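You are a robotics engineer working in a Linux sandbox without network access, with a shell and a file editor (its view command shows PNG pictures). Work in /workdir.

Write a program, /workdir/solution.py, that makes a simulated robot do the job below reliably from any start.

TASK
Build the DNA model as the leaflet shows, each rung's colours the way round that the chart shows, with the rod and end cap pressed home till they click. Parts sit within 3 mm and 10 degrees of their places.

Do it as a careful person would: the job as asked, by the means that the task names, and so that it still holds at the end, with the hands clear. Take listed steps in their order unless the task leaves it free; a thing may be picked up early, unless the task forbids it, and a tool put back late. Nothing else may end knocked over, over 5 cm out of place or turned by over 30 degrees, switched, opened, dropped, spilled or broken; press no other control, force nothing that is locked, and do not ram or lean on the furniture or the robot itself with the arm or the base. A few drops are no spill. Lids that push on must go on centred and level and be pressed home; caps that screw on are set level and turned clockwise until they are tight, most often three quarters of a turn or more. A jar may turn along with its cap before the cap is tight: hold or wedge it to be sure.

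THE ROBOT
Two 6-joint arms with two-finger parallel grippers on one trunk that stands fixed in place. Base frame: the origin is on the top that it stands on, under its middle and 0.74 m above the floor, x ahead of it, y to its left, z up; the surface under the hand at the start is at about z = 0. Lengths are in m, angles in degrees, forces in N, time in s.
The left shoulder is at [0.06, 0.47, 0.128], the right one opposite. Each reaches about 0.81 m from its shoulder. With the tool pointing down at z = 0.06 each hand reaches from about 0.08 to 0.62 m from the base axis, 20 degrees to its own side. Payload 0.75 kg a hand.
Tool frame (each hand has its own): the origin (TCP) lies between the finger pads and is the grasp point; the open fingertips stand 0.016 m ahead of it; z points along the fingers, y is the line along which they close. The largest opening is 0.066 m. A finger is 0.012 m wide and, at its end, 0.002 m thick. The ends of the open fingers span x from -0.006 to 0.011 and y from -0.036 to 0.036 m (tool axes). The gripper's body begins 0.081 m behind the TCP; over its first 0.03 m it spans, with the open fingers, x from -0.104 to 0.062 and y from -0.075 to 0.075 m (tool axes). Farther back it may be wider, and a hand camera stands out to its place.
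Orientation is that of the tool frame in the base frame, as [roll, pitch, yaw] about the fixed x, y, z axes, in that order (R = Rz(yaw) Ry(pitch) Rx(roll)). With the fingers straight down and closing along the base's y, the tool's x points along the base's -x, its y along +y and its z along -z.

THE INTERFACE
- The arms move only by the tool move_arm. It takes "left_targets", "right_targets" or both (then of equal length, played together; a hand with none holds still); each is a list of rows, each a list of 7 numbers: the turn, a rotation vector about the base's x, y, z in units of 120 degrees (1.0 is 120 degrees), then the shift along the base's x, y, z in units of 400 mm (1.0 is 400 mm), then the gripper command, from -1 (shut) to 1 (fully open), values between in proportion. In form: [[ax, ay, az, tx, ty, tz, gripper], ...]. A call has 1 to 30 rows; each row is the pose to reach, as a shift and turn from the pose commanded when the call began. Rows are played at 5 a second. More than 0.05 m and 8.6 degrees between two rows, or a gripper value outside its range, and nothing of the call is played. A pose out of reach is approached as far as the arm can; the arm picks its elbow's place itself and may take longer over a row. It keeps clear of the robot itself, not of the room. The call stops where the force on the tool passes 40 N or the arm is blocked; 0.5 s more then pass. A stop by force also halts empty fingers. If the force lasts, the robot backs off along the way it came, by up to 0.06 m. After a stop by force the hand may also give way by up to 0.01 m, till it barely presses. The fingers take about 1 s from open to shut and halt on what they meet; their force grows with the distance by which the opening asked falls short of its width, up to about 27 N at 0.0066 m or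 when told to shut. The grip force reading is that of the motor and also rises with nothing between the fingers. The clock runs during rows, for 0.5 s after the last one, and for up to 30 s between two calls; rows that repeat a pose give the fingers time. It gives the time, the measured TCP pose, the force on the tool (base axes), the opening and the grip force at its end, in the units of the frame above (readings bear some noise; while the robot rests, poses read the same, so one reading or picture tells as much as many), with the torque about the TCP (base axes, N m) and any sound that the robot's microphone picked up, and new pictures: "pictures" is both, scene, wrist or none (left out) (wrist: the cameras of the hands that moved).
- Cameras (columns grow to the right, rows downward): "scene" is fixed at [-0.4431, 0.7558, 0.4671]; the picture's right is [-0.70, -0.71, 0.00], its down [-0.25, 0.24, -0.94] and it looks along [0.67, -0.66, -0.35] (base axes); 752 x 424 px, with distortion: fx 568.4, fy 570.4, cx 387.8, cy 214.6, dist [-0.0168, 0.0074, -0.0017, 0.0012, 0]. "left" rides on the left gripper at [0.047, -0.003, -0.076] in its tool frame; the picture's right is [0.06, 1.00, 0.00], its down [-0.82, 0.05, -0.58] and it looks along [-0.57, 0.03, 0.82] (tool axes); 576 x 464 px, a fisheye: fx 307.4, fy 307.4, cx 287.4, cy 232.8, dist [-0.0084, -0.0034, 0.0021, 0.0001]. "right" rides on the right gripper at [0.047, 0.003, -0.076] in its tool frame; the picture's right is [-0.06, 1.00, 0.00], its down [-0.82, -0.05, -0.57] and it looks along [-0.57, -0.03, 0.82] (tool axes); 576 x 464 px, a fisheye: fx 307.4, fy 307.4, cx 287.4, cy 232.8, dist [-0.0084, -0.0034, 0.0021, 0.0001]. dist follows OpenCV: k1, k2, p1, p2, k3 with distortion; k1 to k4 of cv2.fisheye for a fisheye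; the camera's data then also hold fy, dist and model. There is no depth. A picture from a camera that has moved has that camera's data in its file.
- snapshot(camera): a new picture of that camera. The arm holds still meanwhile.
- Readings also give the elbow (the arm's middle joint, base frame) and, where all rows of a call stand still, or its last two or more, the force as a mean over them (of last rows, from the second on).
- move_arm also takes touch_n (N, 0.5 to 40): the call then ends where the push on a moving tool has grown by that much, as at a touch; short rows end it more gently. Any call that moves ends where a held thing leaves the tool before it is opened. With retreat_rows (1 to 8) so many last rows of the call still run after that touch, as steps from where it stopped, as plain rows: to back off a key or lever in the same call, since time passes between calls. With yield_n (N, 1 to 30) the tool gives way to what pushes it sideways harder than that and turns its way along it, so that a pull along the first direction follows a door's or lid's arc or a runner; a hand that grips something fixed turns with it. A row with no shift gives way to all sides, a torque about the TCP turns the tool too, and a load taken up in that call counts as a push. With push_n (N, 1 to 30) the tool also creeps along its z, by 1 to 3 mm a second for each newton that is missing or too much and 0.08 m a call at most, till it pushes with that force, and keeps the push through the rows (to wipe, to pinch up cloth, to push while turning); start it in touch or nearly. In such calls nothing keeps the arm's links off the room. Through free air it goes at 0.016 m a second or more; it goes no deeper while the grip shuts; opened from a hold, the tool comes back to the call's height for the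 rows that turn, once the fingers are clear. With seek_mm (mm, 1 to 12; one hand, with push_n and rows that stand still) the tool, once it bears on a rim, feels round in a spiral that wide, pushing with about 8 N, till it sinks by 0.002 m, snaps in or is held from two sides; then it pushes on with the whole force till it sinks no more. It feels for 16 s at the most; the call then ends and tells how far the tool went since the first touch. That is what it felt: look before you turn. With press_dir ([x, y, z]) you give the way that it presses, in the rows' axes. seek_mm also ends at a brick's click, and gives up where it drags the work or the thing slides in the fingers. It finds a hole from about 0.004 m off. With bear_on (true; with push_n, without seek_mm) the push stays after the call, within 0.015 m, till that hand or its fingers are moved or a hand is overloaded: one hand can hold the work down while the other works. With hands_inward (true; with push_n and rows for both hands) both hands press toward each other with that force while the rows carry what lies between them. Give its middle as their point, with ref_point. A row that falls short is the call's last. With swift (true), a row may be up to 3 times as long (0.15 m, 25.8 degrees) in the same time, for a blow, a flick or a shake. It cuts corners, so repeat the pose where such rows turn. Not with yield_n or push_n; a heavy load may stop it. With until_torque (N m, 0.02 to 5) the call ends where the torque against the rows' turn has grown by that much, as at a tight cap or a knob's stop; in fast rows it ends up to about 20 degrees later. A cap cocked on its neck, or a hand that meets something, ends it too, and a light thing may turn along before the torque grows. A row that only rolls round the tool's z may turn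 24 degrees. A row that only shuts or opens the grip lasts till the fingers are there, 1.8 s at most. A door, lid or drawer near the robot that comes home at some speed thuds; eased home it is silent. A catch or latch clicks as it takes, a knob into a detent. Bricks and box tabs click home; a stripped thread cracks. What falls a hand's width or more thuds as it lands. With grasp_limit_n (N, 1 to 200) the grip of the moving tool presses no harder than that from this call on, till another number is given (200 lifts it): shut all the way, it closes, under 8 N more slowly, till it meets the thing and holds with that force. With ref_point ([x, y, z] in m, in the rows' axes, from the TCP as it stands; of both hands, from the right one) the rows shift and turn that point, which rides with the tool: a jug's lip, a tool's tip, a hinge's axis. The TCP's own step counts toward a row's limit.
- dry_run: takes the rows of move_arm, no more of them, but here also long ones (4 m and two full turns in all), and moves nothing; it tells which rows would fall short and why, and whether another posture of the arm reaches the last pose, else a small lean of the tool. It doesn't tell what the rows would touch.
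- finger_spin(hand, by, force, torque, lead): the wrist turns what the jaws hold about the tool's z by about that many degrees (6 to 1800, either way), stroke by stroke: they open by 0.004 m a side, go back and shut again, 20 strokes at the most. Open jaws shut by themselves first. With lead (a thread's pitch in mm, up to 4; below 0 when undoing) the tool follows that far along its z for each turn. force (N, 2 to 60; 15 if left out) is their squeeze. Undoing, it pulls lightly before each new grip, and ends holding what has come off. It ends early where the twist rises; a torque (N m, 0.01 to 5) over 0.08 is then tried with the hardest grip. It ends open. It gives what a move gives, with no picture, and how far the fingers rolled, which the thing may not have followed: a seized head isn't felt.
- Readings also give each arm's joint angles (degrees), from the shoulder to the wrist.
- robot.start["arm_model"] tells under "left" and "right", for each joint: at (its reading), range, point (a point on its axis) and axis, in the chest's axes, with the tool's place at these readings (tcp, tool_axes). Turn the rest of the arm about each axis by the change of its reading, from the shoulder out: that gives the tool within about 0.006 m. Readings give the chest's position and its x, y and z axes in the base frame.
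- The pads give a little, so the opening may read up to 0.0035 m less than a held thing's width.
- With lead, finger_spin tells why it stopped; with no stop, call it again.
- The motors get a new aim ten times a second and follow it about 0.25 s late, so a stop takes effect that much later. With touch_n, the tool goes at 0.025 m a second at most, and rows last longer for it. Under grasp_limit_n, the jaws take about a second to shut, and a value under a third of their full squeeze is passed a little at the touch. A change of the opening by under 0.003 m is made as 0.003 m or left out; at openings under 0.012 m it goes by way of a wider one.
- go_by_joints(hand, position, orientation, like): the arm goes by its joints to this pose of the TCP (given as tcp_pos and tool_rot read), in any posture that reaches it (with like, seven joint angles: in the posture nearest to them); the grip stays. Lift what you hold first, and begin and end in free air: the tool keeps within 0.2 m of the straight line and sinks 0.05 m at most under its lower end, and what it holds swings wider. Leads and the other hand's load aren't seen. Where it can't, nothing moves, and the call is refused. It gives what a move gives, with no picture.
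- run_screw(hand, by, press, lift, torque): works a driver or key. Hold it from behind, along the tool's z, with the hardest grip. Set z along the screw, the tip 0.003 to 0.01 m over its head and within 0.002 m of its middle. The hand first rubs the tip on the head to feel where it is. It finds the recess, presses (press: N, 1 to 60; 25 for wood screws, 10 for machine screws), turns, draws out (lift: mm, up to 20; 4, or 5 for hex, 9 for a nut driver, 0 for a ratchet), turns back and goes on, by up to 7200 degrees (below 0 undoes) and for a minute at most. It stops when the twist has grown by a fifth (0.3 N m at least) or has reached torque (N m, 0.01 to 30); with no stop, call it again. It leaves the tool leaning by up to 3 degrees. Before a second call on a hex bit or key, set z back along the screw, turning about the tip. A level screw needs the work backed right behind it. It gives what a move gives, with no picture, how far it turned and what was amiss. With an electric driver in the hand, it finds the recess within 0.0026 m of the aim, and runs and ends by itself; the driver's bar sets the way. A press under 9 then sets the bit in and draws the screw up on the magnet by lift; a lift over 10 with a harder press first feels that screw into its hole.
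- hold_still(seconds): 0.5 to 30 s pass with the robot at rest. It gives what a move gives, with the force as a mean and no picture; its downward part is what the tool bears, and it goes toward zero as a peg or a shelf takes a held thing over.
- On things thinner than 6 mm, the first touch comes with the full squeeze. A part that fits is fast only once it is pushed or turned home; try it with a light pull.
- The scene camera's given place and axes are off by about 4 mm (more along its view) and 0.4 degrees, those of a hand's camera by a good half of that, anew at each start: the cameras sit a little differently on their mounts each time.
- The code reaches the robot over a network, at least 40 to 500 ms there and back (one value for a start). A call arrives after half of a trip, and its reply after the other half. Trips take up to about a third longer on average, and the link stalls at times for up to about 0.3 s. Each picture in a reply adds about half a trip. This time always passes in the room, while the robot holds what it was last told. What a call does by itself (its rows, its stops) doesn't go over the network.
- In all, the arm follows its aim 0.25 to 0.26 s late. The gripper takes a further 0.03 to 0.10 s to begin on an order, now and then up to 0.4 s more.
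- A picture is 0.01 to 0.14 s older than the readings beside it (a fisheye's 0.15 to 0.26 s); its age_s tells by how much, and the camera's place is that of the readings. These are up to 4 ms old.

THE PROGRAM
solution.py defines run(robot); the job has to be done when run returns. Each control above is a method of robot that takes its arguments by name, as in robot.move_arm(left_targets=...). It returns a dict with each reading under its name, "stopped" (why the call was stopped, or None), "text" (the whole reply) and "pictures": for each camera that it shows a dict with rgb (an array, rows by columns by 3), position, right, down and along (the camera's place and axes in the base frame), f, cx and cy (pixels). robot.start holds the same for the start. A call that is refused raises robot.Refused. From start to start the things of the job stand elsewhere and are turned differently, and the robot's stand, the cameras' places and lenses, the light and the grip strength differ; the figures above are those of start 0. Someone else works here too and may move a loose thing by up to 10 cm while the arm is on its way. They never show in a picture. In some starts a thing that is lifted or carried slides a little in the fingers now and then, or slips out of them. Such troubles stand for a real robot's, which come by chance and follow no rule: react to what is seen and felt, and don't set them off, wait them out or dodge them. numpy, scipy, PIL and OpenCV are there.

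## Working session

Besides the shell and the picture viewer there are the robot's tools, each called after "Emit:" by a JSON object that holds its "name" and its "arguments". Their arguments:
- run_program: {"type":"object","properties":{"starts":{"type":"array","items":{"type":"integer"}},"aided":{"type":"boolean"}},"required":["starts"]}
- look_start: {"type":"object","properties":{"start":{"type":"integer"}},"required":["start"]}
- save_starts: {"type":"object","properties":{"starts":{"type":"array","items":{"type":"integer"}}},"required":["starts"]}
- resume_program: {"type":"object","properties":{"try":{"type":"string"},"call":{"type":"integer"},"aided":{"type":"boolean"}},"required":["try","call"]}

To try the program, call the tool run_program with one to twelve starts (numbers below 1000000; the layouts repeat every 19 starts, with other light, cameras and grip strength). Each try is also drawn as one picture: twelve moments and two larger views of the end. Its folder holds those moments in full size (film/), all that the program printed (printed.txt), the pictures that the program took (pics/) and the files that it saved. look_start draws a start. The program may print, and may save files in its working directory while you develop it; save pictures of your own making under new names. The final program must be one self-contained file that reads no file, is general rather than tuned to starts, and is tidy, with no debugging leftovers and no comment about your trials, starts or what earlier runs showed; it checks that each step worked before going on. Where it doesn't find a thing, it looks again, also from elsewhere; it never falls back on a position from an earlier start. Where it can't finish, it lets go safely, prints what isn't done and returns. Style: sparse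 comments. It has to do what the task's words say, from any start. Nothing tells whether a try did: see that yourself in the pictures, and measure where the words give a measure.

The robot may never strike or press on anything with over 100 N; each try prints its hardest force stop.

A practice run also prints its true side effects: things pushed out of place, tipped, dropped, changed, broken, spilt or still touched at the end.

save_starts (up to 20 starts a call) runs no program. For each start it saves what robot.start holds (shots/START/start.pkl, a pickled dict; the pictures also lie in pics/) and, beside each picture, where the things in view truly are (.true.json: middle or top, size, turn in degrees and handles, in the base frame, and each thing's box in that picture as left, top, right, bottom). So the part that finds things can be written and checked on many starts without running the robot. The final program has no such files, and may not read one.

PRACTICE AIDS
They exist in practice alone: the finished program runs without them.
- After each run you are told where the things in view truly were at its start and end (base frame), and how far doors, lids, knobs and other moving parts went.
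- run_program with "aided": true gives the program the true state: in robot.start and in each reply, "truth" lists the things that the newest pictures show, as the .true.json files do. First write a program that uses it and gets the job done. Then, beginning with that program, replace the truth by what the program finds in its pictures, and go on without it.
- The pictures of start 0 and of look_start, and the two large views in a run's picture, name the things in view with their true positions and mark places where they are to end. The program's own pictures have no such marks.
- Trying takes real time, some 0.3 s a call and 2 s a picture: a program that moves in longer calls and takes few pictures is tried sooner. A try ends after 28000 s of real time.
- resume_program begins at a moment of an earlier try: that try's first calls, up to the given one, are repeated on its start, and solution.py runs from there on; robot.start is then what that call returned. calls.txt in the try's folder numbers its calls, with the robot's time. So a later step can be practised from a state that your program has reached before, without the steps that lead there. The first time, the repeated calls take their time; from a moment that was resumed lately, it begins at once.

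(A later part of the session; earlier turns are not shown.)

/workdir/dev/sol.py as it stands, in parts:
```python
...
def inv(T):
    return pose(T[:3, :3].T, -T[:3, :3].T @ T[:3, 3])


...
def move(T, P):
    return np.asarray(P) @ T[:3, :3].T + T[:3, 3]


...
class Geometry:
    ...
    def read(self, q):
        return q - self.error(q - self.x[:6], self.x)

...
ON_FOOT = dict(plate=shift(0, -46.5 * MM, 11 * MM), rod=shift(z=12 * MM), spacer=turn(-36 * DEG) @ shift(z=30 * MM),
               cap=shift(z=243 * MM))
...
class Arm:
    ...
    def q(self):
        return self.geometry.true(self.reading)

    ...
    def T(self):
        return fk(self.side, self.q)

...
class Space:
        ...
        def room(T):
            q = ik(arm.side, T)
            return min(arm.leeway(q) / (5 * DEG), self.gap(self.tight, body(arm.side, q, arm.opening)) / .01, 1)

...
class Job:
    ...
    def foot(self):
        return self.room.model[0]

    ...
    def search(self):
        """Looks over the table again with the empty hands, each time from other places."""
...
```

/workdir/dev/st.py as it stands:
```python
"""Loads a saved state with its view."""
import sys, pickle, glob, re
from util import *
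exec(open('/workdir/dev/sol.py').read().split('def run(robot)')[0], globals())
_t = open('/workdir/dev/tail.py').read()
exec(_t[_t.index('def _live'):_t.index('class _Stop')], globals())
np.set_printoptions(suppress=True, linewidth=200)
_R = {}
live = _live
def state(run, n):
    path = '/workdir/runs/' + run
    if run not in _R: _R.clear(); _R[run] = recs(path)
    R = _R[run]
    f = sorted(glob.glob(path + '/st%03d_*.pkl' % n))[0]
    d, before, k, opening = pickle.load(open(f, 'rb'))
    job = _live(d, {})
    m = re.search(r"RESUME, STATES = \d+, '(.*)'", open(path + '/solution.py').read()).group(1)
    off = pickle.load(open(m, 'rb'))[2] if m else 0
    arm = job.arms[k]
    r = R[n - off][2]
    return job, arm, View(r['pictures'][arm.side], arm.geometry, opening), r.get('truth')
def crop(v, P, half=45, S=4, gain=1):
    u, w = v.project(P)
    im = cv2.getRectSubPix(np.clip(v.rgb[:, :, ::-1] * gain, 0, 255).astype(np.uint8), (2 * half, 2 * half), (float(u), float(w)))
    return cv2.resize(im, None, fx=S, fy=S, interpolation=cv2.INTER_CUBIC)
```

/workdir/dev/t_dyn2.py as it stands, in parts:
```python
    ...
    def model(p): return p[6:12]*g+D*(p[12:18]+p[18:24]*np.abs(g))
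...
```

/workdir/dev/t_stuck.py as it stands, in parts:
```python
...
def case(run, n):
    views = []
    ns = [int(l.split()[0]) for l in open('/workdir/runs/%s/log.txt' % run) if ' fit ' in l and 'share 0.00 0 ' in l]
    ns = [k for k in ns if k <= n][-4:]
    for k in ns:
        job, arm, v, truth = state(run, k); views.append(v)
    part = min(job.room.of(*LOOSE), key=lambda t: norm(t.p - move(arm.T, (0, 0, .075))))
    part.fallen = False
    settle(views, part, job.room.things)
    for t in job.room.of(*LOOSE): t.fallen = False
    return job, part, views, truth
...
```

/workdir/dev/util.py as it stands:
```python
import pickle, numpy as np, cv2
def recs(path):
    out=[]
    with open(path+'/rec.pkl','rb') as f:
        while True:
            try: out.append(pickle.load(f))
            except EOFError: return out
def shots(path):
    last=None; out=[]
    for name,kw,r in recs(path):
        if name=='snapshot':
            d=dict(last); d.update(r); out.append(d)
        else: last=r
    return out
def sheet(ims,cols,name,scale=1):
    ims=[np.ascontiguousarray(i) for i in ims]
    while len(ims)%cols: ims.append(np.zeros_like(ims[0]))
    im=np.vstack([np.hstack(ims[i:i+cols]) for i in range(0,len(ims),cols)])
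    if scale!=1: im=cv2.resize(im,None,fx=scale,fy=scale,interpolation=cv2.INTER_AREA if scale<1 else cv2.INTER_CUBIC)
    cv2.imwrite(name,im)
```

Emit:
{"name": "run_program", "arguments": {"starts": [94,95,96,97,98,99,204,205,206,207,208,209], "aided": true}}

```text
start 94: the program ran to its end; ended at 911 s after 516 calls; force stops 0; side effects: none; picture: runs/052_start94/film.png
truly, at the start (base frame, m): model foot middle [0.256, -0.023, 0.017], turned 107.0 degrees; black spacer middle [0.367, 0.467, 0.01], turned -45.0 degrees; red and green rung middle [0.27, -0.254, 0.012], turned -172.0 degrees; red and green rung middle [0.145, 0.168, 0.012], turned 173.0 degrees; yellow and blue rung middle [0.292, 0.202, 0.012], turned -25.0 degrees; yellow and blue rung middle [0.377, 0.365, 0.012], turned 175.0 degrees; yellow and blue rung middle [0.427, -0.306, 0.012], turned -127.0 degrees; red and green rung middle [0.279, 0.115, 0.012], turned 3.0 degrees; yellow and blue rung middle [0.42, -0.193, 0.012], turned 177.0 degrees; red and green rung middle [0.202, 0.4, 0.012], turned -145.0 degrees; red and green rung middle [0.421, 0.15, 0.012], turned 112.0 degrees; yellow and blue rung middle [0.278, -0.154, 0.012], turned 179.0 degrees; yellow and blue rung middle [0.42, -0.114, 0.012], turned -166.0 degrees; red and green rung middle [0.282, -0.35, 0.012], turned 8.0 degrees; name plate middle [0.265, -0.451, 0.043], turned -25.0 degrees; centre rod middle [0.331, -0.482, 0.13], turned -115.0 degrees
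truly, at the end (base frame, m): model foot middle [0.256, -0.023, 0.017], turned 107.0 degrees; black spacer middle [0.256, -0.024, 0.04], turned -109.0 degrees; red and green rung middle [0.256, -0.024, 0.185], turned -144.0 degrees; red and green rung middle [0.256, -0.023, 0.137], turned -72.0 degrees; yellow and blue rung middle [0.257, -0.024, 0.105], turned 37.0 degrees; yellow and blue rung middle [0.257, -0.023, 0.121], turned 72.0 degrees; yellow and blue rung middle [0.256, -0.023, 0.153], turned -37.0 degrees; red and green rung middle [0.257, -0.023, 0.073], turned -36.0 degrees; yellow and blue rung middle [0.256, -0.024, 0.201], turned -109.0 degrees; red and green rung middle [0.257, -0.023, 0.233], turned 143.0 degrees; red and green rung middle [0.257, -0.023, 0.057], turned 107.0 degrees; yellow and blue rung middle [0.256, -0.023, 0.089], turned 180.0 degrees; yellow and blue rung middle [0.256, -0.024, 0.217], turned 107.0 degrees; red and green rung middle [0.256, -0.023, 0.169], turned 180.0 degrees; name plate middle [0.301, -0.01, 0.028], turned -73.0 degrees; centre rod middle [0.256, -0.023, 0.134], turned -29.0 degrees
16 steps;

start 95: the program ran to its end; ended at 1118 s after 659 calls; force stops 0; side effects: none; picture: runs/052_start95/film.png
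truly, at the start (base frame, m): model foot middle [0.131, -0.013, 0.017], turned 101.0 degrees; black spacer middle [0.362, 0.131, 0.01], turned -149.0 degrees; red and green rung middle [0.141, -0.232, 0.012], turned -167.0 degrees; red and green rung middle [0.349, 0.361, 0.012], turned -85.0 degrees; yellow and blue rung middle [0.152, 0.183, 0.012], turned 5.0 degrees; yellow and blue rung middle [0.317, 0.044, 0.012], turned -9.0 degrees; yellow and blue rung middle [0.34, -0.511, 0.012], turned -34.0 degrees; red and green rung middle [0.179, 0.115, 0.012], turned 3.0 degrees; yellow and blue rung middle [0.303, -0.082, 0.012], turned -58.0 degrees; red and green rung middle [0.202, 0.267, 0.012], turned -1.0 degrees; red and green rung middle [0.324, 0.19, 0.012], turned 0.0 degrees; yellow and blue rung middle [0.116, -0.151, 0.012], turned -2.0 degrees; yellow and blue rung middle [0.314, -0.206, 0.012], turned 166.0 degrees; red and green rung middle [0.029, -0.345, 0.012], turned 2.0 degrees; name plate middle [0.238, -0.363, 0.043], turned -13.0 degrees; centre rod middle [0.309, -0.38, 0.13], turned -103.0 degrees
truly, at the end (base frame, m): model foot middle [0.131, -0.013, 0.017], turned 101.0 degrees; black spacer middle [0.131, -0.013, 0.04], turned -114.0 degrees; red and green rung middle [0.131, -0.013, 0.073], turned -43.0 degrees; red and green rung middle [0.131, -0.013, 0.185], turned -151.0 degrees; yellow and blue rung middle [0.131, -0.013, 0.105], turned 29.0 degrees; yellow and blue rung middle [0.131, -0.013, 0.121], turned 65.0 degrees; yellow and blue rung middle [0.131, -0.013, 0.153], turned -43.0 degrees; red and green rung middle [0.131, -0.013, 0.057], turned 102.0 degrees; yellow and blue rung middle [0.131, -0.013, 0.217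], turned 101.0 degrees; red and green rung middle [0.131, -0.013, 0.169], turned 173.0 degrees; red and green rung middle [0.131, -0.013, 0.137], turned -79.0 degrees; yellow and blue rung middle [0.131, -0.013, 0.089], turned 174.0 degrees; yellow and blue rung middle [0.131, -0.013, 0.201], turned -115.0 degrees; red and green rung middle [0.131, -0.013, 0.233], turned 137.0 degrees; name plate middle [0.176, -0.004, 0.028], turned -79.0 degrees; end cap middle [0.131, -0.013, 0.254], turned 178.0 degrees
16 steps; ['270:yellow:the grip missed', '507:yellow:it is not in sight']

start 96: the program ran to its end; ended at 1101 s after 584 calls; force stops 0; side effects: none; picture: runs/052_start96/film.png
truly, at the start (base frame, m): model foot middle [0.267, -0.002, 0.017], turned -83.0 degrees; black spacer middle [0.403, 0.501, 0.01], turned -86.0 degrees; red and green rung middle [0.24, -0.223, 0.012], turned -169.0 degrees; red and green rung middle [0.138, 0.358, 0.012], turned 5.0 degrees; yellow and blue rung middle [0.281, 0.235, 0.012], turned -6.0 degrees; yellow and blue rung middle [0.424, 0.078, 0.012], turned -80.0 degrees; yellow and blue rung middle [0.383, -0.313, 0.012], turned 1.0 degrees; red and green rung middle [0.273, 0.13, 0.012], turned -4.0 degrees; yellow and blue rung middle [0.385, -0.06, 0.012], turned 89.0 degrees; red and green rung middle [0.297, 0.343, 0.012], turned 21.0 degrees; red and green rung middle [0.423, 0.234, 0.012], turned -18.0 degrees; yellow and blue rung middle [0.276, -0.141, 0.012], turned 171.0 degrees; yellow and blue rung middle [0.433, -0.191, 0.012], turned -10.0 degrees; red and green rung middle [0.177, -0.377, 0.012], turned 81.0 degrees; name plate middle [0.378, -0.4, 0.043], turned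 -1.0 degrees; centre rod middle [0.451, -0.401, 0.13], turned -91.0 degrees
truly, at the end (base frame, m): model foot middle [0.268, -0.002, 0.017], turned -82.0 degrees; black spacer middle [0.267, -0.002, 0.04], turned -118.0 degrees; red and green rung middle [0.268, -0.002, 0.057], turned -82.0 degrees; red and green rung middle [0.268, -0.002, 0.233], turned -47.0 degrees; yellow and blue rung middle [0.268, -0.002, 0.089], turned -10.0 degrees; yellow and blue rung middle [0.268, -0.002, 0.217], turned -82.0 degrees; yellow and blue rung middle [0.268, -0.002, 0.201], turned 62.0 degrees; red and green rung middle [0.267, -0.002, 0.137], turned 98.0 degrees; yellow and blue rung middle [0.268, -0.002, 0.121], turned -118.0 degrees; red and green rung middle [0.268, -0.002, 0.073], turned 134.0 degrees; red and green rung middle [0.268, -0.002, 0.169], turned -10.0 degrees; yellow and blue rung middle [0.268, -0.002, 0.105], turned -154.0 degrees; yellow and blue rung middle [0.268, -0.002, 0.153], turned 134.0 degrees; red and green rung middle [0.268, -0.002, 0.185], turned 26.0 degrees; name plate middle [0.22, -0.007, 0.028], turned 98.0 degrees; end cap middle [0.268, -0.002, 0.254], turned -132.0 degrees
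16 steps;

start 97: the program ran to its end; ended at 944 s after 544 calls; force stops 0; side effects: none; picture: runs/052_start97/film.png
truly, at the start (base frame, m): model foot middle [0.239, -0.009, 0.017], turned -96.0 degrees; black spacer middle [0.41, 0.391, 0.01], turned 177.0 degrees; red and green rung middle [0.214, -0.255, 0.012], turned 176.0 degrees; red and green rung middle [0.411, 0.303, 0.012], turned -8.0 degrees; yellow and blue rung middle [0.219, 0.194, 0.012], turned 179.0 degrees; yellow and blue rung middle [0.44, 0.084, 0.012], turned 177.0 degrees; yellow and blue rung middle [0.395, -0.309, 0.012], turned 12.0 degrees; red and green rung middle [0.234, 0.119, 0.012], turned -10.0 degrees; yellow and blue rung middle [0.428, 0.015, 0.012], turned -2.0 degrees; red and green rung middle [0.138, 0.313, 0.012], turned -64.0 degrees; red and green rung middle [0.431, 0.228, 0.012], turned -7.0 degrees; yellow and blue rung middle [0.227, -0.155, 0.012], turned 151.0 degrees; yellow and blue rung middle [0.398, -0.199, 0.012], turned -1.0 degrees; red and green rung middle [0.212, -0.38, 0.012], turned 142.0 degrees; name plate middle [0.351, -0.408, 0.043], turned -11.0 degrees; centre rod middle [0.423, -0.421, 0.13], turned -101.0 degrees
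truly, at the end (base frame, m): model foot middle [0.239, -0.009, 0.017], turned -96.0 degrees; black spacer middle [0.239, -0.009, 0.04], turned 48.0 degrees; red and green rung middle [0.24, -0.009, 0.185], turned 12.0 degrees; red and green rung middle [0.239, -0.009, 0.233], turned -59.0 degrees; yellow and blue rung middle [0.239, -0.009, 0.121], turned -132.0 degrees; yellow and blue rung middle [0.239, -0.009, 0.105], turned -168.0 degrees; yellow and blue rung middle [0.239, -0.009, 0.201], turned 48.0 degrees; red and green rung middle [0.239, -0.008, 0.057], turned -96.0 degrees; yellow and blue rung middle [0.239, -0.009, 0.217], turned -96.0 degrees; red and green rung middle [0.239, -0.009, 0.137], turned 84.0 degrees; red and green rung middle [0.24, -0.009, 0.169], turned -24.0 degrees; yellow and blue rung middle [0.239, -0.009, 0.089], turned -24.0 degrees; yellow and blue rung middle [0.24, -0.008, 0.153], turned 120.0 degrees; red and green rung middle [0.239, -0.008, 0.073], turned 120.0 degrees; name plate middle [0.194, -0.003, 0.028], turned 85.0 degrees; end cap middle [0.239, -0.009, 0.254], turned -32.0 degrees
16 steps; ['292:red:stopped in row 5 (left hand): the held thing left the tool; the comman']

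start 98: the program ran to its end; ended at 1094 s after 615 calls; force stops 0; side effects: none; picture: runs/052_start98/film.png
truly, at the start (base frame, m): model foot middle [0.234, -0.009, 0.017], turned -19.0 degrees; black spacer middle [0.12, 0.298, 0.01], turned -66.0 degrees; red and green rung middle [0.144, -0.169, 0.012], turned -41.0 degrees; red and green rung middle [0.38, 0.407, 0.012], turned 121.0 degrees; yellow and blue rung middle [0.283, 0.137, 0.012], turned 8.0 degrees; yellow and blue rung middle [0.437, 0.091, 0.012], turned 170.0 degrees; yellow and blue rung middle [0.443, -0.264, 0.012], turned 10.0 degrees; red and green rung middle [0.418, 0.208, 0.012], turned 77.0 degrees; yellow and blue rung middle [0.397, -0.044, 0.012], turned -127.0 degrees; red and green rung middle [0.217, 0.438, 0.012], turned -161.0 degrees; red and green rung middle [0.142, 0.174, 0.012], turned -119.0 degrees; yellow and blue rung middle [0.395, -0.149, 0.012], turned 0.0 degrees; yellow and blue rung middle [0.442, -0.529, 0.012], turned 9.0 degrees; red and green rung middle [0.256, -0.416, 0.012], turned 95.0 degrees; name plate middle [0.406, -0.406, 0.043], turned 5.0 degrees; centre rod middle [0.479, -0.4, 0.13], turned -85.0 degrees
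truly, at the end (base frame, m): model foot middle [0.234, -0.009, 0.017], turned -19.0 degrees; black spacer middle [0.234, -0.009, 0.04], turned 125.0 degrees; red and green rung middle [0.234, -0.009, 0.057], turned -19.0 degrees; red and green rung middle [0.234, -0.009, 0.137], turned 162.0 degrees; yellow and blue rung middle [0.234, -0.009, 0.105], turned -91.0 degrees; yellow and blue rung middle [0.234, -0.009, 0.153], turned -161.0 degrees; yellow and blue rung middle [0.234, -0.009, 0.089], turned 53.0 degrees; red and green rung middle [0.234, -0.009, 0.169], turned 54.0 degrees; yellow and blue rung middle [0.234, -0.009, 0.121], turned -55.0 degrees; red and green rung middle [0.234, -0.009, 0.233], turned 17.0 degrees; red and green rung middle [0.234, -0.009, 0.185], turned 89.0 degrees; yellow and blue rung middle [0.234, -0.009, 0.217], turned -19.0 degrees; yellow and blue rung middle [0.234, -0.009, 0.201], turned 125.0 degrees; red and green rung middle [0.234, -0.009, 0.073], turned -163.0 degrees; name plate middle [0.219, -0.052, 0.028], turned -20.0 degrees; end cap middle [0.234, -0.009, 0.254], turned 76.0 degrees
16 steps; ['76:rod:it is not where it was', '492:yellow:it is not in sight']

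start 99: the program ran to its end; ended at 1286 s after 845 calls; force stops 0; side effects: none; picture: runs/052_start99/film.png
truly, at the start (base frame, m): model foot middle [0.421, 0.037, 0.017], turned -100.0 degrees; black spacer middle [0.203, 0.395, 0.01], turned -20.0 degrees; red and green rung middle [0.288, -0.196, 0.012], turned -85.0 degrees; red and green rung middle [0.388, 0.305, 0.012], turned -4.0 degrees; yellow and blue rung middle [0.421, 0.495, 0.012], turned -170.0 degrees; yellow and blue rung middle [0.432, 0.169, 0.012], turned -173.0 degrees; yellow and blue rung middle [0.323, -0.468, 0.012], turned 38.0 degrees; red and green rung middle [0.395, 0.39, 0.012], turned -159.0 degrees; yellow and blue rung middle [0.436, -0.116, 0.012], turned 179.0 degrees; red and green rung middle [0.147, 0.286, 0.012], turned 111.0 degrees; red and green rung middle [0.424, 0.24, 0.012], turned 0.0 degrees; yellow and blue rung middle [0.221, 0.016, 0.012], turned -118.0 degrees; yellow and blue rung middle [0.464, -0.206, 0.012], turned -4.0 degrees; red and green rung middle [0.2, -0.327, 0.012], turned -77.0 degrees; name plate middle [0.387, -0.342, 0.043], turned 34.0 degrees; centre rod middle [0.447, -0.301, 0.13], turned -56.0 degrees
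truly, at the end (base frame, m): model foot middle [0.421, 0.037, 0.017], turned -100.0 degrees; black spacer middle [0.421, 0.037, 0.04], turned -136.0 degrees; red and green rung middle [0.421, 0.037, 0.137], turned 80.0 degrees; red and green rung middle [0.421, 0.037, 0.233], turned -59.0 degrees; yellow and blue rung middle [0.421, 0.037, 0.201], turned 46.0 degrees; yellow and blue rung middle [0.421, 0.037, 0.105], turned -172.0 degrees; yellow and blue rung middle [0.421, 0.037, 0.217], turned -97.0 degrees; red and green rung middle [0.421, 0.037, 0.073], turned 116.0 degrees; yellow and blue rung middle [0.421, 0.037, 0.121], turned -136.0 degrees; red and green rung middle [0.421, 0.037, 0.057], turned -100.0 degrees; red and green rung middle [0.421, 0.037, 0.169], turned -28.0 degrees; yellow and blue rung middle [0.421, 0.037, 0.089], turned -28.0 degrees; yellow and blue rung middle [0.421, 0.037, 0.153], turned 116.0 degrees; red and green rung middle [0.421, 0.037, 0.185], turned 9.0 degrees; name plate middle [0.374, 0.046, 0.028], turned 80.0 degrees; end cap middle [0.421, 0.037, 0.254], turned -97.0 degrees
16 steps;

start 204: the program ran to its end; ended at 902 s after 519 calls; force stops 0; side effects: none; picture: runs/052_start204/film.png
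truly, at the start (base frame, m): model foot middle [0.234, 0.02, 0.017], turned -90.0 degrees; black spacer middle [0.259, 0.504, 0.01], turned -61.0 degrees; red and green rung middle [0.244, -0.258, 0.012], turned 106.0 degrees; red and green rung middle [0.374, 0.315, 0.012], turned 1.0 degrees; yellow and blue rung middle [0.142, 0.249, 0.012], turned -23.0 degrees; yellow and blue rung middle [0.366, 0.168, 0.012], turned -174.0 degrees; yellow and blue rung middle [0.363, -0.295, 0.012], turned 1.0 degrees; red and green rung middle [0.199, 0.154, 0.012], turned -171.0 degrees; yellow and blue rung middle [0.366, -0.069, 0.012], turned -65.0 degrees; red and green rung middle [0.224, 0.374, 0.012], turned 85.0 degrees; red and green rung middle [0.3, 0.244, 0.012], turned 6.0 degrees; yellow and blue rung middle [0.199, -0.119, 0.012], turned -22.0 degrees; yellow and blue rung middle [0.382, -0.193, 0.012], turned -19.0 degrees; red and green rung middle [0.098, -0.307, 0.012], turned -70.0 degrees; name plate middle [0.304, -0.395, 0.043], turned 1.0 degrees; centre rod middle [0.377, -0.393, 0.13], turned -89.0 degrees
truly, at the end (base frame, m): model foot middle [0.234, 0.02, 0.017], turned -90.0 degrees; black spacer middle [0.234, 0.02, 0.04], turned 55.0 degrees; red and green rung middle [0.234, 0.02, 0.233], turned -54.0 degrees; red and green rung middle [0.234, 0.02, 0.185], turned 16.0 degrees; yellow and blue rung middle [0.234, 0.02, 0.121], turned -127.0 degrees; yellow and blue rung middle [0.234, 0.02, 0.105], turned -163.0 degrees; yellow and blue rung middle [0.234, 0.02, 0.201], turned 53.0 degrees; red and green rung middle [0.234, 0.02, 0.057], turned -89.0 degrees; yellow and blue rung middle [0.234, 0.02, 0.217], turned -90.0 degrees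; red and green rung middle [0.234, 0.02, 0.169], turned -20.0 degrees; red and green rung middle [0.234, 0.02, 0.137], turned 89.0 degrees; yellow and blue rung middle [0.234, 0.02, 0.089], turned -18.0 degrees; yellow and blue rung middle [0.234, 0.02, 0.153], turned 124.0 degrees; red and green rung middle [0.234, 0.02, 0.073], turned 126.0 degrees; name plate middle [0.19, 0.02, 0.028], turned -90.0 degrees; end cap middle [0.234, 0.02, 0.254], turned 177.0 degrees
16 steps;

start 205: the program ran to its end; ended at 907 s after 562 calls; force stops 0; side effects: none; picture: runs/052_start205/film.png
truly, at the start (base frame, m): model foot middle [0.173, 0.015, 0.017], turned -111.0 degrees; black spacer middle [0.131, 0.354, 0.01], turned 152.0 degrees; red and green rung middle [0.04, -0.18, 0.012], turned 160.0 degrees; red and green rung middle [0.426, 0.403, 0.012], turned -74.0 degrees; yellow and blue rung middle [0.347, 0.019, 0.012], turned -162.0 degrees; yellow and blue rung middle [0.274, 0.198, 0.012], turned -67.0 degrees; yellow and blue rung middle [0.399, -0.293, 0.012], turned -7.0 degrees; red and green rung middle [0.394, 0.265, 0.012], turned 157.0 degrees; yellow and blue rung middle [0.382, -0.107, 0.012], turned 17.0 degrees; red and green rung middle [0.04, 0.234, 0.012], turned -142.0 degrees; red and green rung middle [0.251, 0.495, 0.012], turned 1.0 degrees; yellow and blue rung middle [0.242, -0.161, 0.012], turned -162.0 degrees; yellow and blue rung middle [0.392, -0.215, 0.012], turned -2.0 degrees; red and green rung middle [0.175, -0.344, 0.012], turned -92.0 degrees; name plate middle [0.322, -0.385, 0.043], turned -7.0 degrees; centre rod middle [0.394, -0.394, 0.13], turned -97.0 degrees
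truly, at the end (base frame, m): model foot middle [0.173, 0.015, 0.017], turned -111.0 degrees; black spacer middle [0.173, 0.014, 0.04], turned -147.0 degrees; red and green rung middle [0.172, 0.014, 0.073], turned 105.0 degrees; red and green rung middle [0.173, 0.014, 0.057], turned -112.0 degrees; yellow and blue rung middle [0.173, 0.014, 0.105], turned 177.0 degrees; yellow and blue rung middle [0.173, 0.014, 0.121], turned -147.0 degrees; yellow and blue rung middle [0.172, 0.015, 0.201], turned 33.0 degrees; red and green rung middle [0.173, 0.014, 0.185], turned -4.0 degrees; yellow and blue rung middle [0.173, 0.015, 0.217], turned -111.0 degrees; red and green rung middle [0.173, 0.015, 0.169], turned -39.0 degrees; red and green rung middle [0.173, 0.014, 0.137], turned 69.0 degrees; yellow and blue rung middle [0.173, 0.014, 0.089], turned -39.0 degrees; yellow and blue rung middle [0.173, 0.014, 0.153], turned 105.0 degrees; red and green rung middle [0.173, 0.015, 0.233], turned -75.0 degrees; name plate middle [0.13, 0.032, 0.028], turned -111.0 degrees; end cap middle [0.173, 0.015, 0.254], turned -11.0 degrees
16 steps;

start 206: the program ran to its end; ended at 927 s after 573 calls; force stops 0; side effects: none; picture: runs/052_start206/film.png
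truly, at the start (base frame, m): model foot middle [0.195, 0.036, 0.017], turned -88.0 degrees; black spacer middle [0.167, 0.207, 0.01], turned -168.0 degrees; red and green rung middle [0.257, -0.496, 0.012], turned 149.0 degrees; red and green rung middle [0.398, 0.356, 0.012], turned 29.0 degrees; yellow and blue rung middle [0.265, 0.494, 0.012], turned -180.0 degrees; yellow and blue rung middle [0.374, 0.154, 0.012], turned 152.0 degrees; yellow and blue rung middle [0.392, -0.253, 0.012], turned 26.0 degrees; red and green rung middle [0.045, 0.262, 0.012], turned 0.0 degrees; yellow and blue rung middle [0.41, 0.016, 0.012], turned -73.0 degrees; red and green rung middle [0.407, 0.461, 0.012], turned -20.0 degrees; red and green rung middle [0.404, 0.248, 0.012], turned 0.0 degrees; yellow and blue rung middle [0.221, -0.114, 0.012], turned -158.0 degrees; yellow and blue rung middle [0.359, -0.121, 0.012], turned -46.0 degrees; red and green rung middle [0.245, -0.258, 0.012], turned -145.0 degrees; name plate middle [0.301, -0.358, 0.043], turned 0.0 degrees; centre rod middle [0.374, -0.358, 0.13], turned -90.0 degrees
truly, at the end (base frame, m): model foot middle [0.195, 0.036, 0.017], turned -88.0 degrees; black spacer middle [0.195, 0.035, 0.04], turned 56.0 degrees; red and green rung middle [0.195, 0.035, 0.233], turned -52.0 degrees; red and green rung middle [0.195, 0.036, 0.169], turned -16.0 degrees; yellow and blue rung middle [0.195, 0.036, 0.089], turned -16.0 degrees; yellow and blue rung middle [0.194, 0.036, 0.121], turned -123.0 degrees; yellow and blue rung middle [0.195, 0.036, 0.201], turned 56.0 degrees; red and green rung middle [0.195, 0.035, 0.057], turned -88.0 degrees; yellow and blue rung middle [0.195, 0.036, 0.153], turned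 128.0 degrees; red and green rung middle [0.195, 0.036, 0.185], turned 20.0 degrees; red and green rung middle [0.195, 0.035, 0.137], turned 92.0 degrees; yellow and blue rung middle [0.195, 0.035, 0.105], turned -159.0 degrees; yellow and blue rung middle [0.195, 0.036, 0.217], turned -88.0 degrees; red and green rung middle [0.195, 0.035, 0.073], turned 128.0 degrees; name plate middle [0.149, 0.034, 0.028], turned -87.0 degrees; end cap middle [0.195, 0.036, 0.254], turned -5.0 degrees
16 steps;

start 207: the program ran to its end; ended at 1026 s after 522 calls; force stops 0; side effects: none; picture: runs/052_start207/film.png
truly, at the start (base frame, m): model foot middle [0.192, -0.039, 0.017], turned 72.0 degrees; black spacer middle [0.242, 0.221, 0.01], turned -119.0 degrees; red and green rung middle [0.277, -0.244, 0.012], turned 167.0 degrees; red and green rung middle [0.419, 0.299, 0.012], turned 67.0 degrees; yellow and blue rung middle [0.325, -0.017, 0.012], turned -85.0 degrees; yellow and blue rung middle [0.371, 0.433, 0.012], turned 147.0 degrees; yellow and blue rung middle [0.426, -0.376, 0.012], turned -5.0 degrees; red and green rung middle [0.294, 0.109, 0.012], turned 172.0 degrees; yellow and blue rung middle [0.421, -0.139, 0.012], turned -180.0 degrees; red and green rung middle [0.153, 0.127, 0.012], turned 144.0 degrees; red and green rung middle [0.438, 0.17, 0.012], turned 24.0 degrees; yellow and blue rung middle [0.441, -0.026, 0.012], turned -112.0 degrees; yellow and blue rung middle [0.428, -0.28, 0.012], turned -2.0 degrees; red and green rung middle [0.287, -0.357, 0.012], turned -26.0 degrees; name plate middle [0.258, -0.467, 0.043], turned 5.0 degrees; centre rod middle [0.33, -0.461, 0.13], turned -85.0 degrees
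truly, at the end (base frame, m): model foot middle [0.192, -0.039, 0.017], turned 72.0 degrees; black spacer middle [0.192, -0.039, 0.04], turned -144.0 degrees; red and green rung middle [0.193, -0.039, 0.073], turned -72.0 degrees; red and green rung middle [0.192, -0.039, 0.057], turned 72.0 degrees; yellow and blue rung middle [0.192, -0.039, 0.105], turned 0.0 degrees; yellow and blue rung middle [0.192, -0.039, 0.121], turned 35.0 degrees; yellow and blue rung middle [0.193, -0.039, 0.217], turned 71.0 degrees; red and green rung middle [0.192, -0.039, 0.137], turned -108.0 degrees; yellow and blue rung middle [0.192, -0.039, 0.153], turned -72.0 degrees; red and green rung middle [0.193, -0.039, 0.169], turned 144.0 degrees; red and green rung middle [0.192, -0.039, 0.185], turned 179.0 degrees; yellow and blue rung middle [0.192, -0.039, 0.201], turned -144.0 degrees; yellow and blue rung middle [0.192, -0.039, 0.089], turned 144.0 degrees; red and green rung middle [0.193, -0.039, 0.233], turned 108.0 degrees; name plate middle [0.236, -0.053, 0.028], turned 72.0 degrees; end cap middle [0.192, -0.039, 0.254], turned 32.0 degrees
16 steps;

start 208: the program ran to its end; ended at 870 s after 539 calls; force stops 0; side effects: none; picture: runs/052_start208/film.png
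truly, at the start (base frame, m): model foot middle [0.256, -0.023, 0.017], turned 107.0 degrees; black spacer middle [0.367, 0.467, 0.01], turned -45.0 degrees; red and green rung middle [0.27, -0.254, 0.012], turned -172.0 degrees; red and green rung middle [0.145, 0.168, 0.012], turned 173.0 degrees; yellow and blue rung middle [0.292, 0.202, 0.012], turned -25.0 degrees; yellow and blue rung middle [0.377, 0.365, 0.012], turned 175.0 degrees; yellow and blue rung middle [0.427, -0.306, 0.012], turned -127.0 degrees; red and green rung middle [0.279, 0.115, 0.012], turned 3.0 degrees; yellow and blue rung middle [0.42, -0.193, 0.012], turned 177.0 degrees; red and green rung middle [0.202, 0.4, 0.012], turned -145.0 degrees; red and green rung middle [0.421, 0.15, 0.012], turned 112.0 degrees; yellow and blue rung middle [0.278, -0.154, 0.012], turned 179.0 degrees; yellow and blue rung middle [0.42, -0.114, 0.012], turned -166.0 degrees; red and green rung middle [0.282, -0.35, 0.012], turned 8.0 degrees; name plate middle [0.265, -0.451, 0.043], turned -25.0 degrees; centre rod middle [0.331, -0.482, 0.13], turned -115.0 degrees
truly, at the end (base frame, m): model foot middle [0.256, -0.023, 0.017], turned 107.0 degrees; black spacer middle [0.257, -0.024, 0.04], turned -109.0 degrees; red and green rung middle [0.256, -0.023, 0.169], turned 177.0 degrees; red and green rung middle [0.256, -0.023, 0.137], turned -74.0 degrees; yellow and blue rung middle [0.256, -0.024, 0.105], turned 35.0 degrees; yellow and blue rung middle [0.257, -0.023, 0.121], turned 71.0 degrees; yellow and blue rung middle [0.256, -0.023, 0.201], turned -110.0 degrees; red and green rung middle [0.256, -0.024, 0.073], turned -38.0 degrees; yellow and blue rung middle [0.256, -0.023,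 0.153], turned -39.0 degrees; red and green rung middle [0.256, -0.023, 0.185], turned -147.0 degrees; red and green rung middle [0.256, -0.024, 0.057], turned 106.0 degrees; yellow and blue rung middle [0.256, -0.023, 0.089], turned 178.0 degrees; yellow and blue rung middle [0.256, -0.024, 0.217], turned 107.0 degrees; red and green rung middle [0.256, -0.024, 0.233], turned 143.0 degrees; name plate middle [0.301, -0.01, 0.028], turned -73.0 degrees; centre rod middle [0.256, -0.023, 0.134], turned -26.0 degrees
16 steps;

start 209: the program ran to its end; ended at 1085 s after 621 calls; force stops 0; side effects: none; picture: runs/052_start209/film.png
truly, at the start (base frame, m): model foot middle [0.131, -0.013, 0.017], turned 101.0 degrees; black spacer middle [0.362, 0.131, 0.01], turned -149.0 degrees; red and green rung middle [0.141, -0.232, 0.012], turned -167.0 degrees; red and green rung middle [0.349, 0.361, 0.012], turned -85.0 degrees; yellow and blue rung middle [0.152, 0.183, 0.012], turned 5.0 degrees; yellow and blue rung middle [0.317, 0.044, 0.012], turned -9.0 degrees; yellow and blue rung middle [0.34, -0.511, 0.012], turned -34.0 degrees; red and green rung middle [0.179, 0.115, 0.012], turned 3.0 degrees; yellow and blue rung middle [0.303, -0.082, 0.012], turned -58.0 degrees; red and green rung middle [0.202, 0.267, 0.012], turned -1.0 degrees; red and green rung middle [0.324, 0.19, 0.012], turned 0.0 degrees; yellow and blue rung middle [0.116, -0.151, 0.012], turned -2.0 degrees; yellow and blue rung middle [0.314, -0.206, 0.012], turned 166.0 degrees; red and green rung middle [0.029, -0.345, 0.012], turned 2.0 degrees; name plate middle [0.238, -0.363, 0.043], turned -13.0 degrees; centre rod middle [0.309, -0.38, 0.13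], turned -103.0 degrees
truly, at the end (base frame, m): model foot middle [0.131, -0.013, 0.017], turned 101.0 degrees; black spacer middle [0.131, -0.013, 0.04], turned -115.0 degrees; red and green rung middle [0.131, -0.013, 0.057], turned 101.0 degrees; red and green rung middle [0.131, -0.013, 0.185], turned -151.0 degrees; yellow and blue rung middle [0.131, -0.013, 0.105], turned 29.0 degrees; yellow and blue rung middle [0.131, -0.013, 0.201], turned -115.0 degrees; yellow and blue rung middle [0.131, -0.013, 0.217], turned 101.0 degrees; red and green rung middle [0.131, -0.013, 0.073], turned -43.0 degrees; yellow and blue rung middle [0.131, -0.013, 0.121], turned 65.0 degrees; red and green rung middle [0.131, -0.013, 0.169], turned 173.0 degrees; red and green rung middle [0.131, -0.013, 0.137], turned -79.0 degrees; yellow and blue rung middle [0.131, -0.013, 0.089], turned 174.0 degrees; yellow and blue rung middle [0.131, -0.013, 0.153], turned -43.0 degrees; red and green rung middle [0.131, -0.013, 0.233], turned 137.0 degrees; name plate middle [0.176, -0.003, 0.028], turned -79.0 degrees; end cap middle [0.131, -0.013, 0.254], turned 177.0 degrees
16 steps;
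```

```bash
cd /workdir && python3 dev/chk.py 052 | cut -c1-330
```

```text
052_start94 L18 worst 2 [] [('nam', 11, 180, 0, 47), ('bla', 30, 144, 0, 1), ('cen', 12, 224, 0, 0)] feet 1 stirs 3 regrips 0 moves 20 []
052_start95 L0 worst 1 [] [('nam', 11, 180, 0, 46), ('bla', 30, 145, 0, 0), ('cen', 12, 181, 0, 0)] feet 1 stirs 0 regrips 0 moves 24 ['TROUBLE yellow the grip missed', 'TROUBLE yellow it is not in sight']
052_start96 L1 worst 1 [] [('nam', 11, 180, 8, 48), ('bla', 30, 324, 0, 1), ('cen', 12, 60, 0, 0)] feet ['[0.267, -0.002] -82', '[0.267, -0.002] -83', '[0.268, -0.002] -82'] stirs 2 regrips 0 moves 22 []
052_start97 L2 worst 1 [] [('nam', 11, 181, 0, 45), ('bla', 30, 144, 0, 0), ('cen', 12, 79, 0, 0)] feet ['[0.239, -0.008] -96', '[0.239, -0.009] -96'] stirs 5 regrips 0 moves 19 ['TROUBLE red stopped in row 5 (left hand): the held thing left the tool', 'LOST red [0.14  0.311 0.079] 0.0']
052_start98 L3 worst 2 [] [('nam', 11, 359, 0, 46), ('bla', 30, 144, 0, 0), ('cen', 12, 1, 0, 0)] feet 1 stirs 0 regrips 0 moves 23 ['TROUBLE rod it is not where it was', 'TROUBLE yellow it is not in sight']
052_start99 L4 worst 5 [] [('nam', 11, 180, 8, 48), ('cen', 12, 106, 0, 0), ('end', 243, 3, 0, 0)] feet 1 stirs 7 regrips 2 moves 23 []
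052_start204 L14 worst 2 [] [('nam', 11, 0, 8, 44), ('bla', 30, 145, 0, 0), ('cen', 12, 84, 0, 0)] feet 1 stirs 5 regrips 0 moves 19 []
052_start205 L15 worst 1 [] [('nam', 11, 0, 0, 46), ('bla', 30, 324, 0, 1), ('cen', 12, 30, 0, 0)] feet 1 stirs 3 regrips 1 moves 22 []
052_start206 L16 worst 1 [] [('nam', 11, 1, 0, 46), ('bla', 30, 144, 0, 1), ('cen', 12, 76, 0, 0)] feet 1 stirs 0 regrips 1 moves 21 []
052_start207 L17 worst 1 [] [('nam', 11, 0, 0, 46), ('bla', 30, 144, 0, 0), ('cen', 12, 299, 0, 0)] feet 1 stirs 0 regrips 0 moves 20 []
052_start208 L18 worst 2 [] [('nam', 11, 180, 0, 47), ('bla', 30, 144, 0, 1), ('cen', 12, 227, 0, 0)] feet 1 stirs 6 regrips 0 moves 19 []
052_start209 L0 worst 1 [] [('nam', 11, 180, 0, 46), ('bla', 30, 144, 0, 0), ('cen', 12, 180, 0, 0)] feet 1 stirs 3 regrips 0 moves 25 []
```

```bash
cd /workdir/dev && cat > q.py <<'E'
from st import *
ims=[]
for s in (94,95,96,97,98,99,204,205,206,207,208,209):
    run='052_start%d'%s; L=open('/workdir/runs/%s/log.txt'%run).read().split('\n')
    i=next(i for i,l in enumerate(L) if 'THERE plate' in l); n=int(L[i-1].split()[0])
    job,arm,v,truth=state(run,n); foot=job.room.model[0]
    im=crop(v,(foot.T@ON_FOOT['plate'])[:3,3]+(0,0,.017),100,1.5)
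    side=move(inv(foot.T),v.eye)[1]
    a=re.search(r'nam:z\d+,a(\d+)',[l for l in L if l.startswith('END')][0])[1]
    cv2.putText(im,'%d a%s %s'%(s,a,'out' if side<-.046 else 'in'),(5,20),0,.6,(0,0,255),2); ims.append(im)
sheet(ims,6,'/workdir/pics/q.png')
E
python3 q.py
```

```text
(no output)
```

View /workdir/pics/q.png

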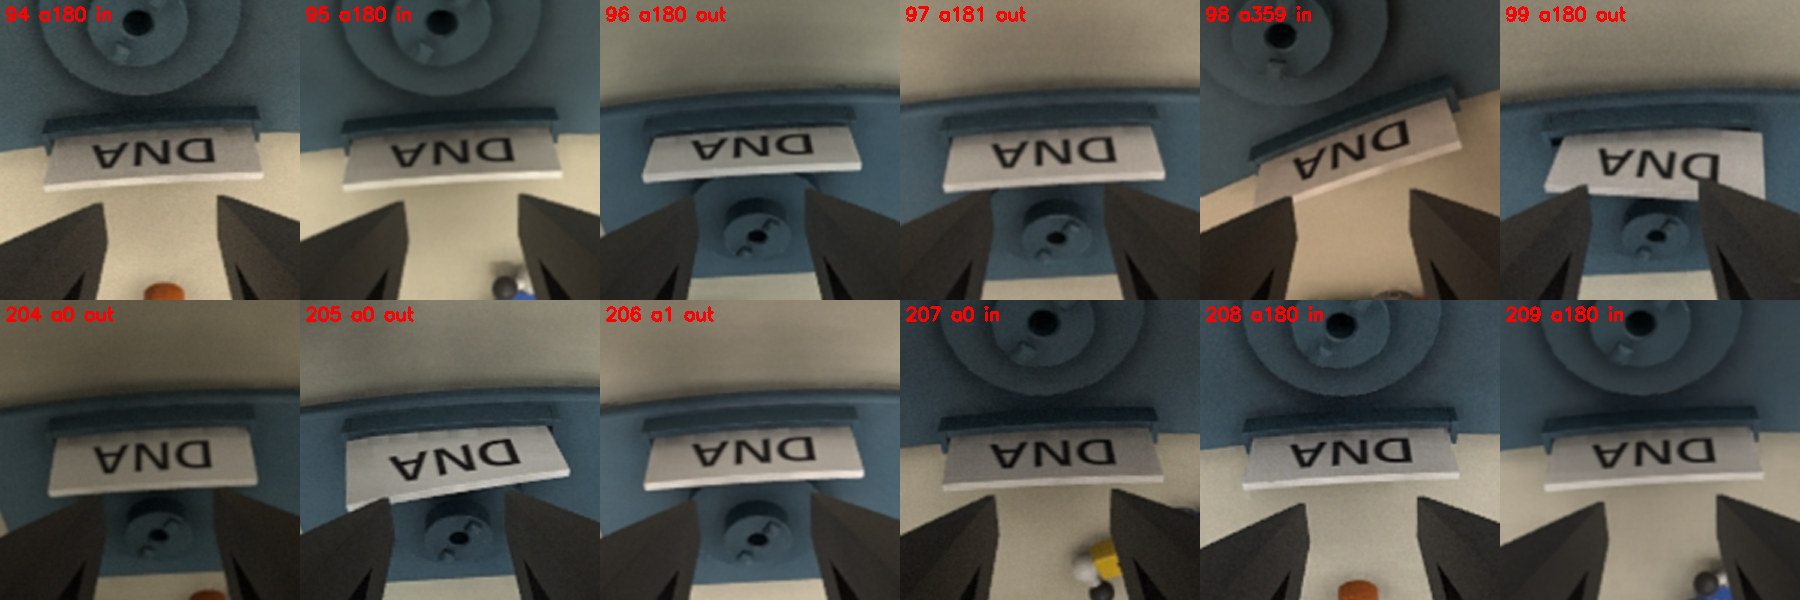

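```bash
cd /workdir && for s in 99 205; do echo == $s; awk '/STEP 0/,/STEP 1 /' runs/052_start$s/log.txt | grep -E "move|opening|HOLD|CHECK|SINK|stir|EARLY|TROUBLE|fit foot|fit holder" | cut -c1-100 | sed 's/^ *//; s/  */ /g' | tr '\n' ';'; echo; done; echo; awk '/STEP 1 /,/STEP 2 /' runs/052_start98/log.txt | grep -v glide | cut -c1-150 | head -20; grep -B14 -A3 "grip missed" runs/052_start95/log.txt | cut -c1-150
```

```text
== 99
move plate right (0, 112, (22, 0, 24)) [ 0.385 -0.344 0.026] [0.377 0.041 0.011] True;moved red [ 0.287 -0.199 -0. ] False;52 fit holder share 0.78 180 [ 0.6 -0.6 -0.2 0. 0. 0.2];opening 0.0019 [-2.1 -0.1 -0.4 0.2 -0.5 -0.2];61 fit foot share 0.84 196 [-2.1 -1.2 -0.9 -0.1 -0.1 -0.1];HOLD plate True [-1.7 0. 0.6 0. 0.1 0. ];stir 1.5 [1.3 1.5 5.8];SINK plate [ 0.8 -0.3 2.9];stir 1.5 [1.7 0.6 5.1];stir 2.5 [0.5 0.2 5.1];stir 3.5 [ 0.8 -0.5 5.2];SINK plate [ 1.3 -0. 5.2];77 fit foot share 0.71 197 [ 0.9 2.5 0.1 -0.1 -0. 0.3];CHECK plate [-5.4 0.3 5. 0.6 8.8 -0.5] False;opening 0.0019 [-1.8 2.5 0.3 0.3 0.1 -0.3];move plate right (0, 112, (22, 0, 24)) [0.379 0.048 0.043] [0.378 0.042 0.011] True;87 fit foot share 0.85 197 [-1.1 -2.8 -0.5 -0. -0.1 -0.2];HOLD plate True [-1.1 0. 1.5 0.1 1.4 0. ];SINK plate [0.6 0.2 1.4];stir 1.5 [1. 1.1 6.3];stir 2.5 [ 0.6 -0.1 4.9];stir 3.5 [ 0.4 -1.2 5.2];SINK plate [ 0.9 -1.6 5.1];102 fit foot share 0.78 170 [ 1.4 3. -0.3 -0.1 -0. 0.2];CHECK plate [-4.2 -0.3 4.7 0.3 7.6 -1. ] False;opening 0.0019 [-1.5 1.8 1.1 0.3 -0.2 -0.4];move plate right (0, 112, (22, 0, 24)) [0.379 0.046 0.043] [0.378 0.042 0.011] True;115 fit foot share 0.87 199 [-1.1 -2.8 -0.7 -0. -0.1 -0.3];HOLD plate True [-0.4 0. 2.4 0.1 1.1 0. ];SINK plate [ 1.2 -1. -0.2];SINK plate [ 1.2 -0.7 3.6];127 fit foot share 0.70 176 [ 0.3 2.8 0.3 -0.1 -0. 0.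 ];CHECK plate [-0.6 0.5 0. 8.3 -0.2 -0.2] False;
== 205
move plate right (0, 90, (-22, 0, 24)) [ 0.32 -0.383 0.026] [0.127 0.031 0.011] True;53 fit holder share 0.88 58 [-2.3 -0.7 0. -0. 0. -0.2];opening 0.002 [-1.9 0.9 1.9 -0.1 -0.4 -0.4];61 fit foot share 0.89 118 [-2.1 0.9 -1.4 0.1 -0.1 -0.2];HOLD plate True [-2.6 0.2 1.1 -0.2 0.7 0. ];SINK plate [ 0. -0.8 -0.1];SINK plate [0.3 0.2 0.4];74 fit foot share 0.76 179 [ 0.6 2.1 -1.8 -0. -0.1 0.5];CHECK plate [ 2. -0.6 4.5 1.4 -8.4 0.1] False;opening 0.002 [-0.4 -0. 1.9 -0.2 -0.3 0.2];move plate right (0, 90, (-22, 0, 24)) [0.128 0.028 0.039] [0.13 0.031 0.009] True;84 fit foot share 0.99 150 [-0.9 -2.1 -1.3 0.1 -0.1 -0.5];HOLD plate True [-0.3 0.1 0.6 -0.2 1.7 -0. ];stir 1.5 [-0.7 1.4 4. ];stir 2.5 [0.2 0.7 3.9];stir 3.5 [1.2 0.1 3.3];SINK plate [ 0.9 -1.4 0.2];SINK plate [0.5 0.1 1.4];100 fit foot share 0.78 188 [ 0.5 2.2 -2. -0. -0.1 0.5];CHECK plate [-0.7 -0.9 -0.6 0.1 -0.6 -0.5] False;

STEP 1 rod after call 74 t 145
  plan rod ends 15 merit 20
  move rod right (0, 44, (0, 0, 42)) [ 0.478 -0.403  0.008] [ 0.232 -0.011  0.012] True
   76 fit holder share 0.26 59 [ 1.4 -0.3 -0.  -0.  -0.   0.6]
  TROUBLE rod it is not where it was
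TRUE foot [0.234, -0.009] -19 | nam:z11,a359,t0,d46
locate foot 0.99
  ways [[3.26, 0.73], [4.92, 0.92]]
locate holder 0.99
  ways [[1.82, 0.76], [1.19, 0.69]]
  SEARCH [('cap', 0.22, 0.28), ('red', 0.14, -0.17), ('red', 0.14, 0.17), ('red', 0.22, 0.44), ('red', 0.25, -0.42), ('red', 0.38, 0.4), ('red', 0.42,
  plan rod ends 15 merit 20
  move rod right (0, 44, (0, 0, 42)) [ 0.477 -0.403  0.008] [ 0.233 -0.012  0.012] True
   106 fit holder share 0.62 125 [ 1.   1.   0.2 -0.   0.  -0.6]
   opening 0.0086 [ 0.4  0.5  0.9  0.2  0.  -0.1]
   114 fit foot share 0.98 83 [ 0.6  0.8 -0.5 -0.  -0.  -0. ]
   114 fit rod share 0.67 32 [0.  0.5 0.  0.2 0.4 0. ]
   HOLD rod True [ 0.1  0.3  0.7 -0.1  0.4 -0.1]
   SINK rod [-0.2 -0.2  2.3]
   SINK rod [-0.2  0.4 -0.5]
   THERE yellow 0.26 0.283
   CHECK yellow [-0.4 -0.2 -1.3  0.4  0.6 -0.1] False
TRUE foot [0.131, -0.013] 101 | nam:z11,a180,t0,d46 bla:z30,a145,t0,d0 red:z46,a1,t0,d0 red:z62,a216,t0,d0 yel:z78,a73,t0,d0 yel:z94,a288,t0,d0 cen:z1
STEP 7 yellow after call 259 t 444
  plan yellow ends 15 merit 8
  move yellow right (184, 75, (0, 0, 12.5)) [ 0.298 -0.083  0.   ] [ 0.308 -0.064  0.   ] False
   262 fit yellow share 0.70 112 [ 1.   0.7  0.1  0.   0.  -0.2]
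   MARKS yellow [np.float64(1.0), np.float64(0.8125)]
   glide right 45 [0.8 1.6 1. ] 0.27 [0.1 0.  2.5] [ 0.27  0.74  0.08  0.13  0.09 -0.2 ]
   glide right 7 [1.3 1.1 2.8] 0.42 [-2.4 -2.5  0.8] [ 0.27  0.69 -0.33 -0.01  0.01 -0.15]
   glide right 3 [0.3 0.  0.4] 0.37 [-1.7 -4.7  0.1] [ 0.27  0.68 -0.26 -0.13 -0.1  -0.02]
   glide right 4 [-1.1 -1.1 -0.1] 0.71 [ 0.6 -0.2  2. ] [ 0.21  0.69  0.33  0.07 -0.1   0.08]
   opening 0.0 [ 0.1  0.6  0.9 -0.  -0.6 -0.5]
   glide right 61 [ 1.7 -0.2  0.9] 0.32 [-0.1 -0.4 -3.4] [-0.27 -0.72 -0.33 -0.02  0.1   0.12]
  TROUBLE yellow the grip missed
TRUE foot [0.131, -0.013] 101 | nam:z11,a180,t0,d46 bla:z30,a145,t0,d0 red:z46,a1,t0,d0 red:z62,a216,t0,d0 yel:z78,a73,t0,d0 yel:z94,a288,t0,d0 cen:z1
locate foot 0.51
  ways [[2.27, 0.69], [0.89, 0.46]]
```

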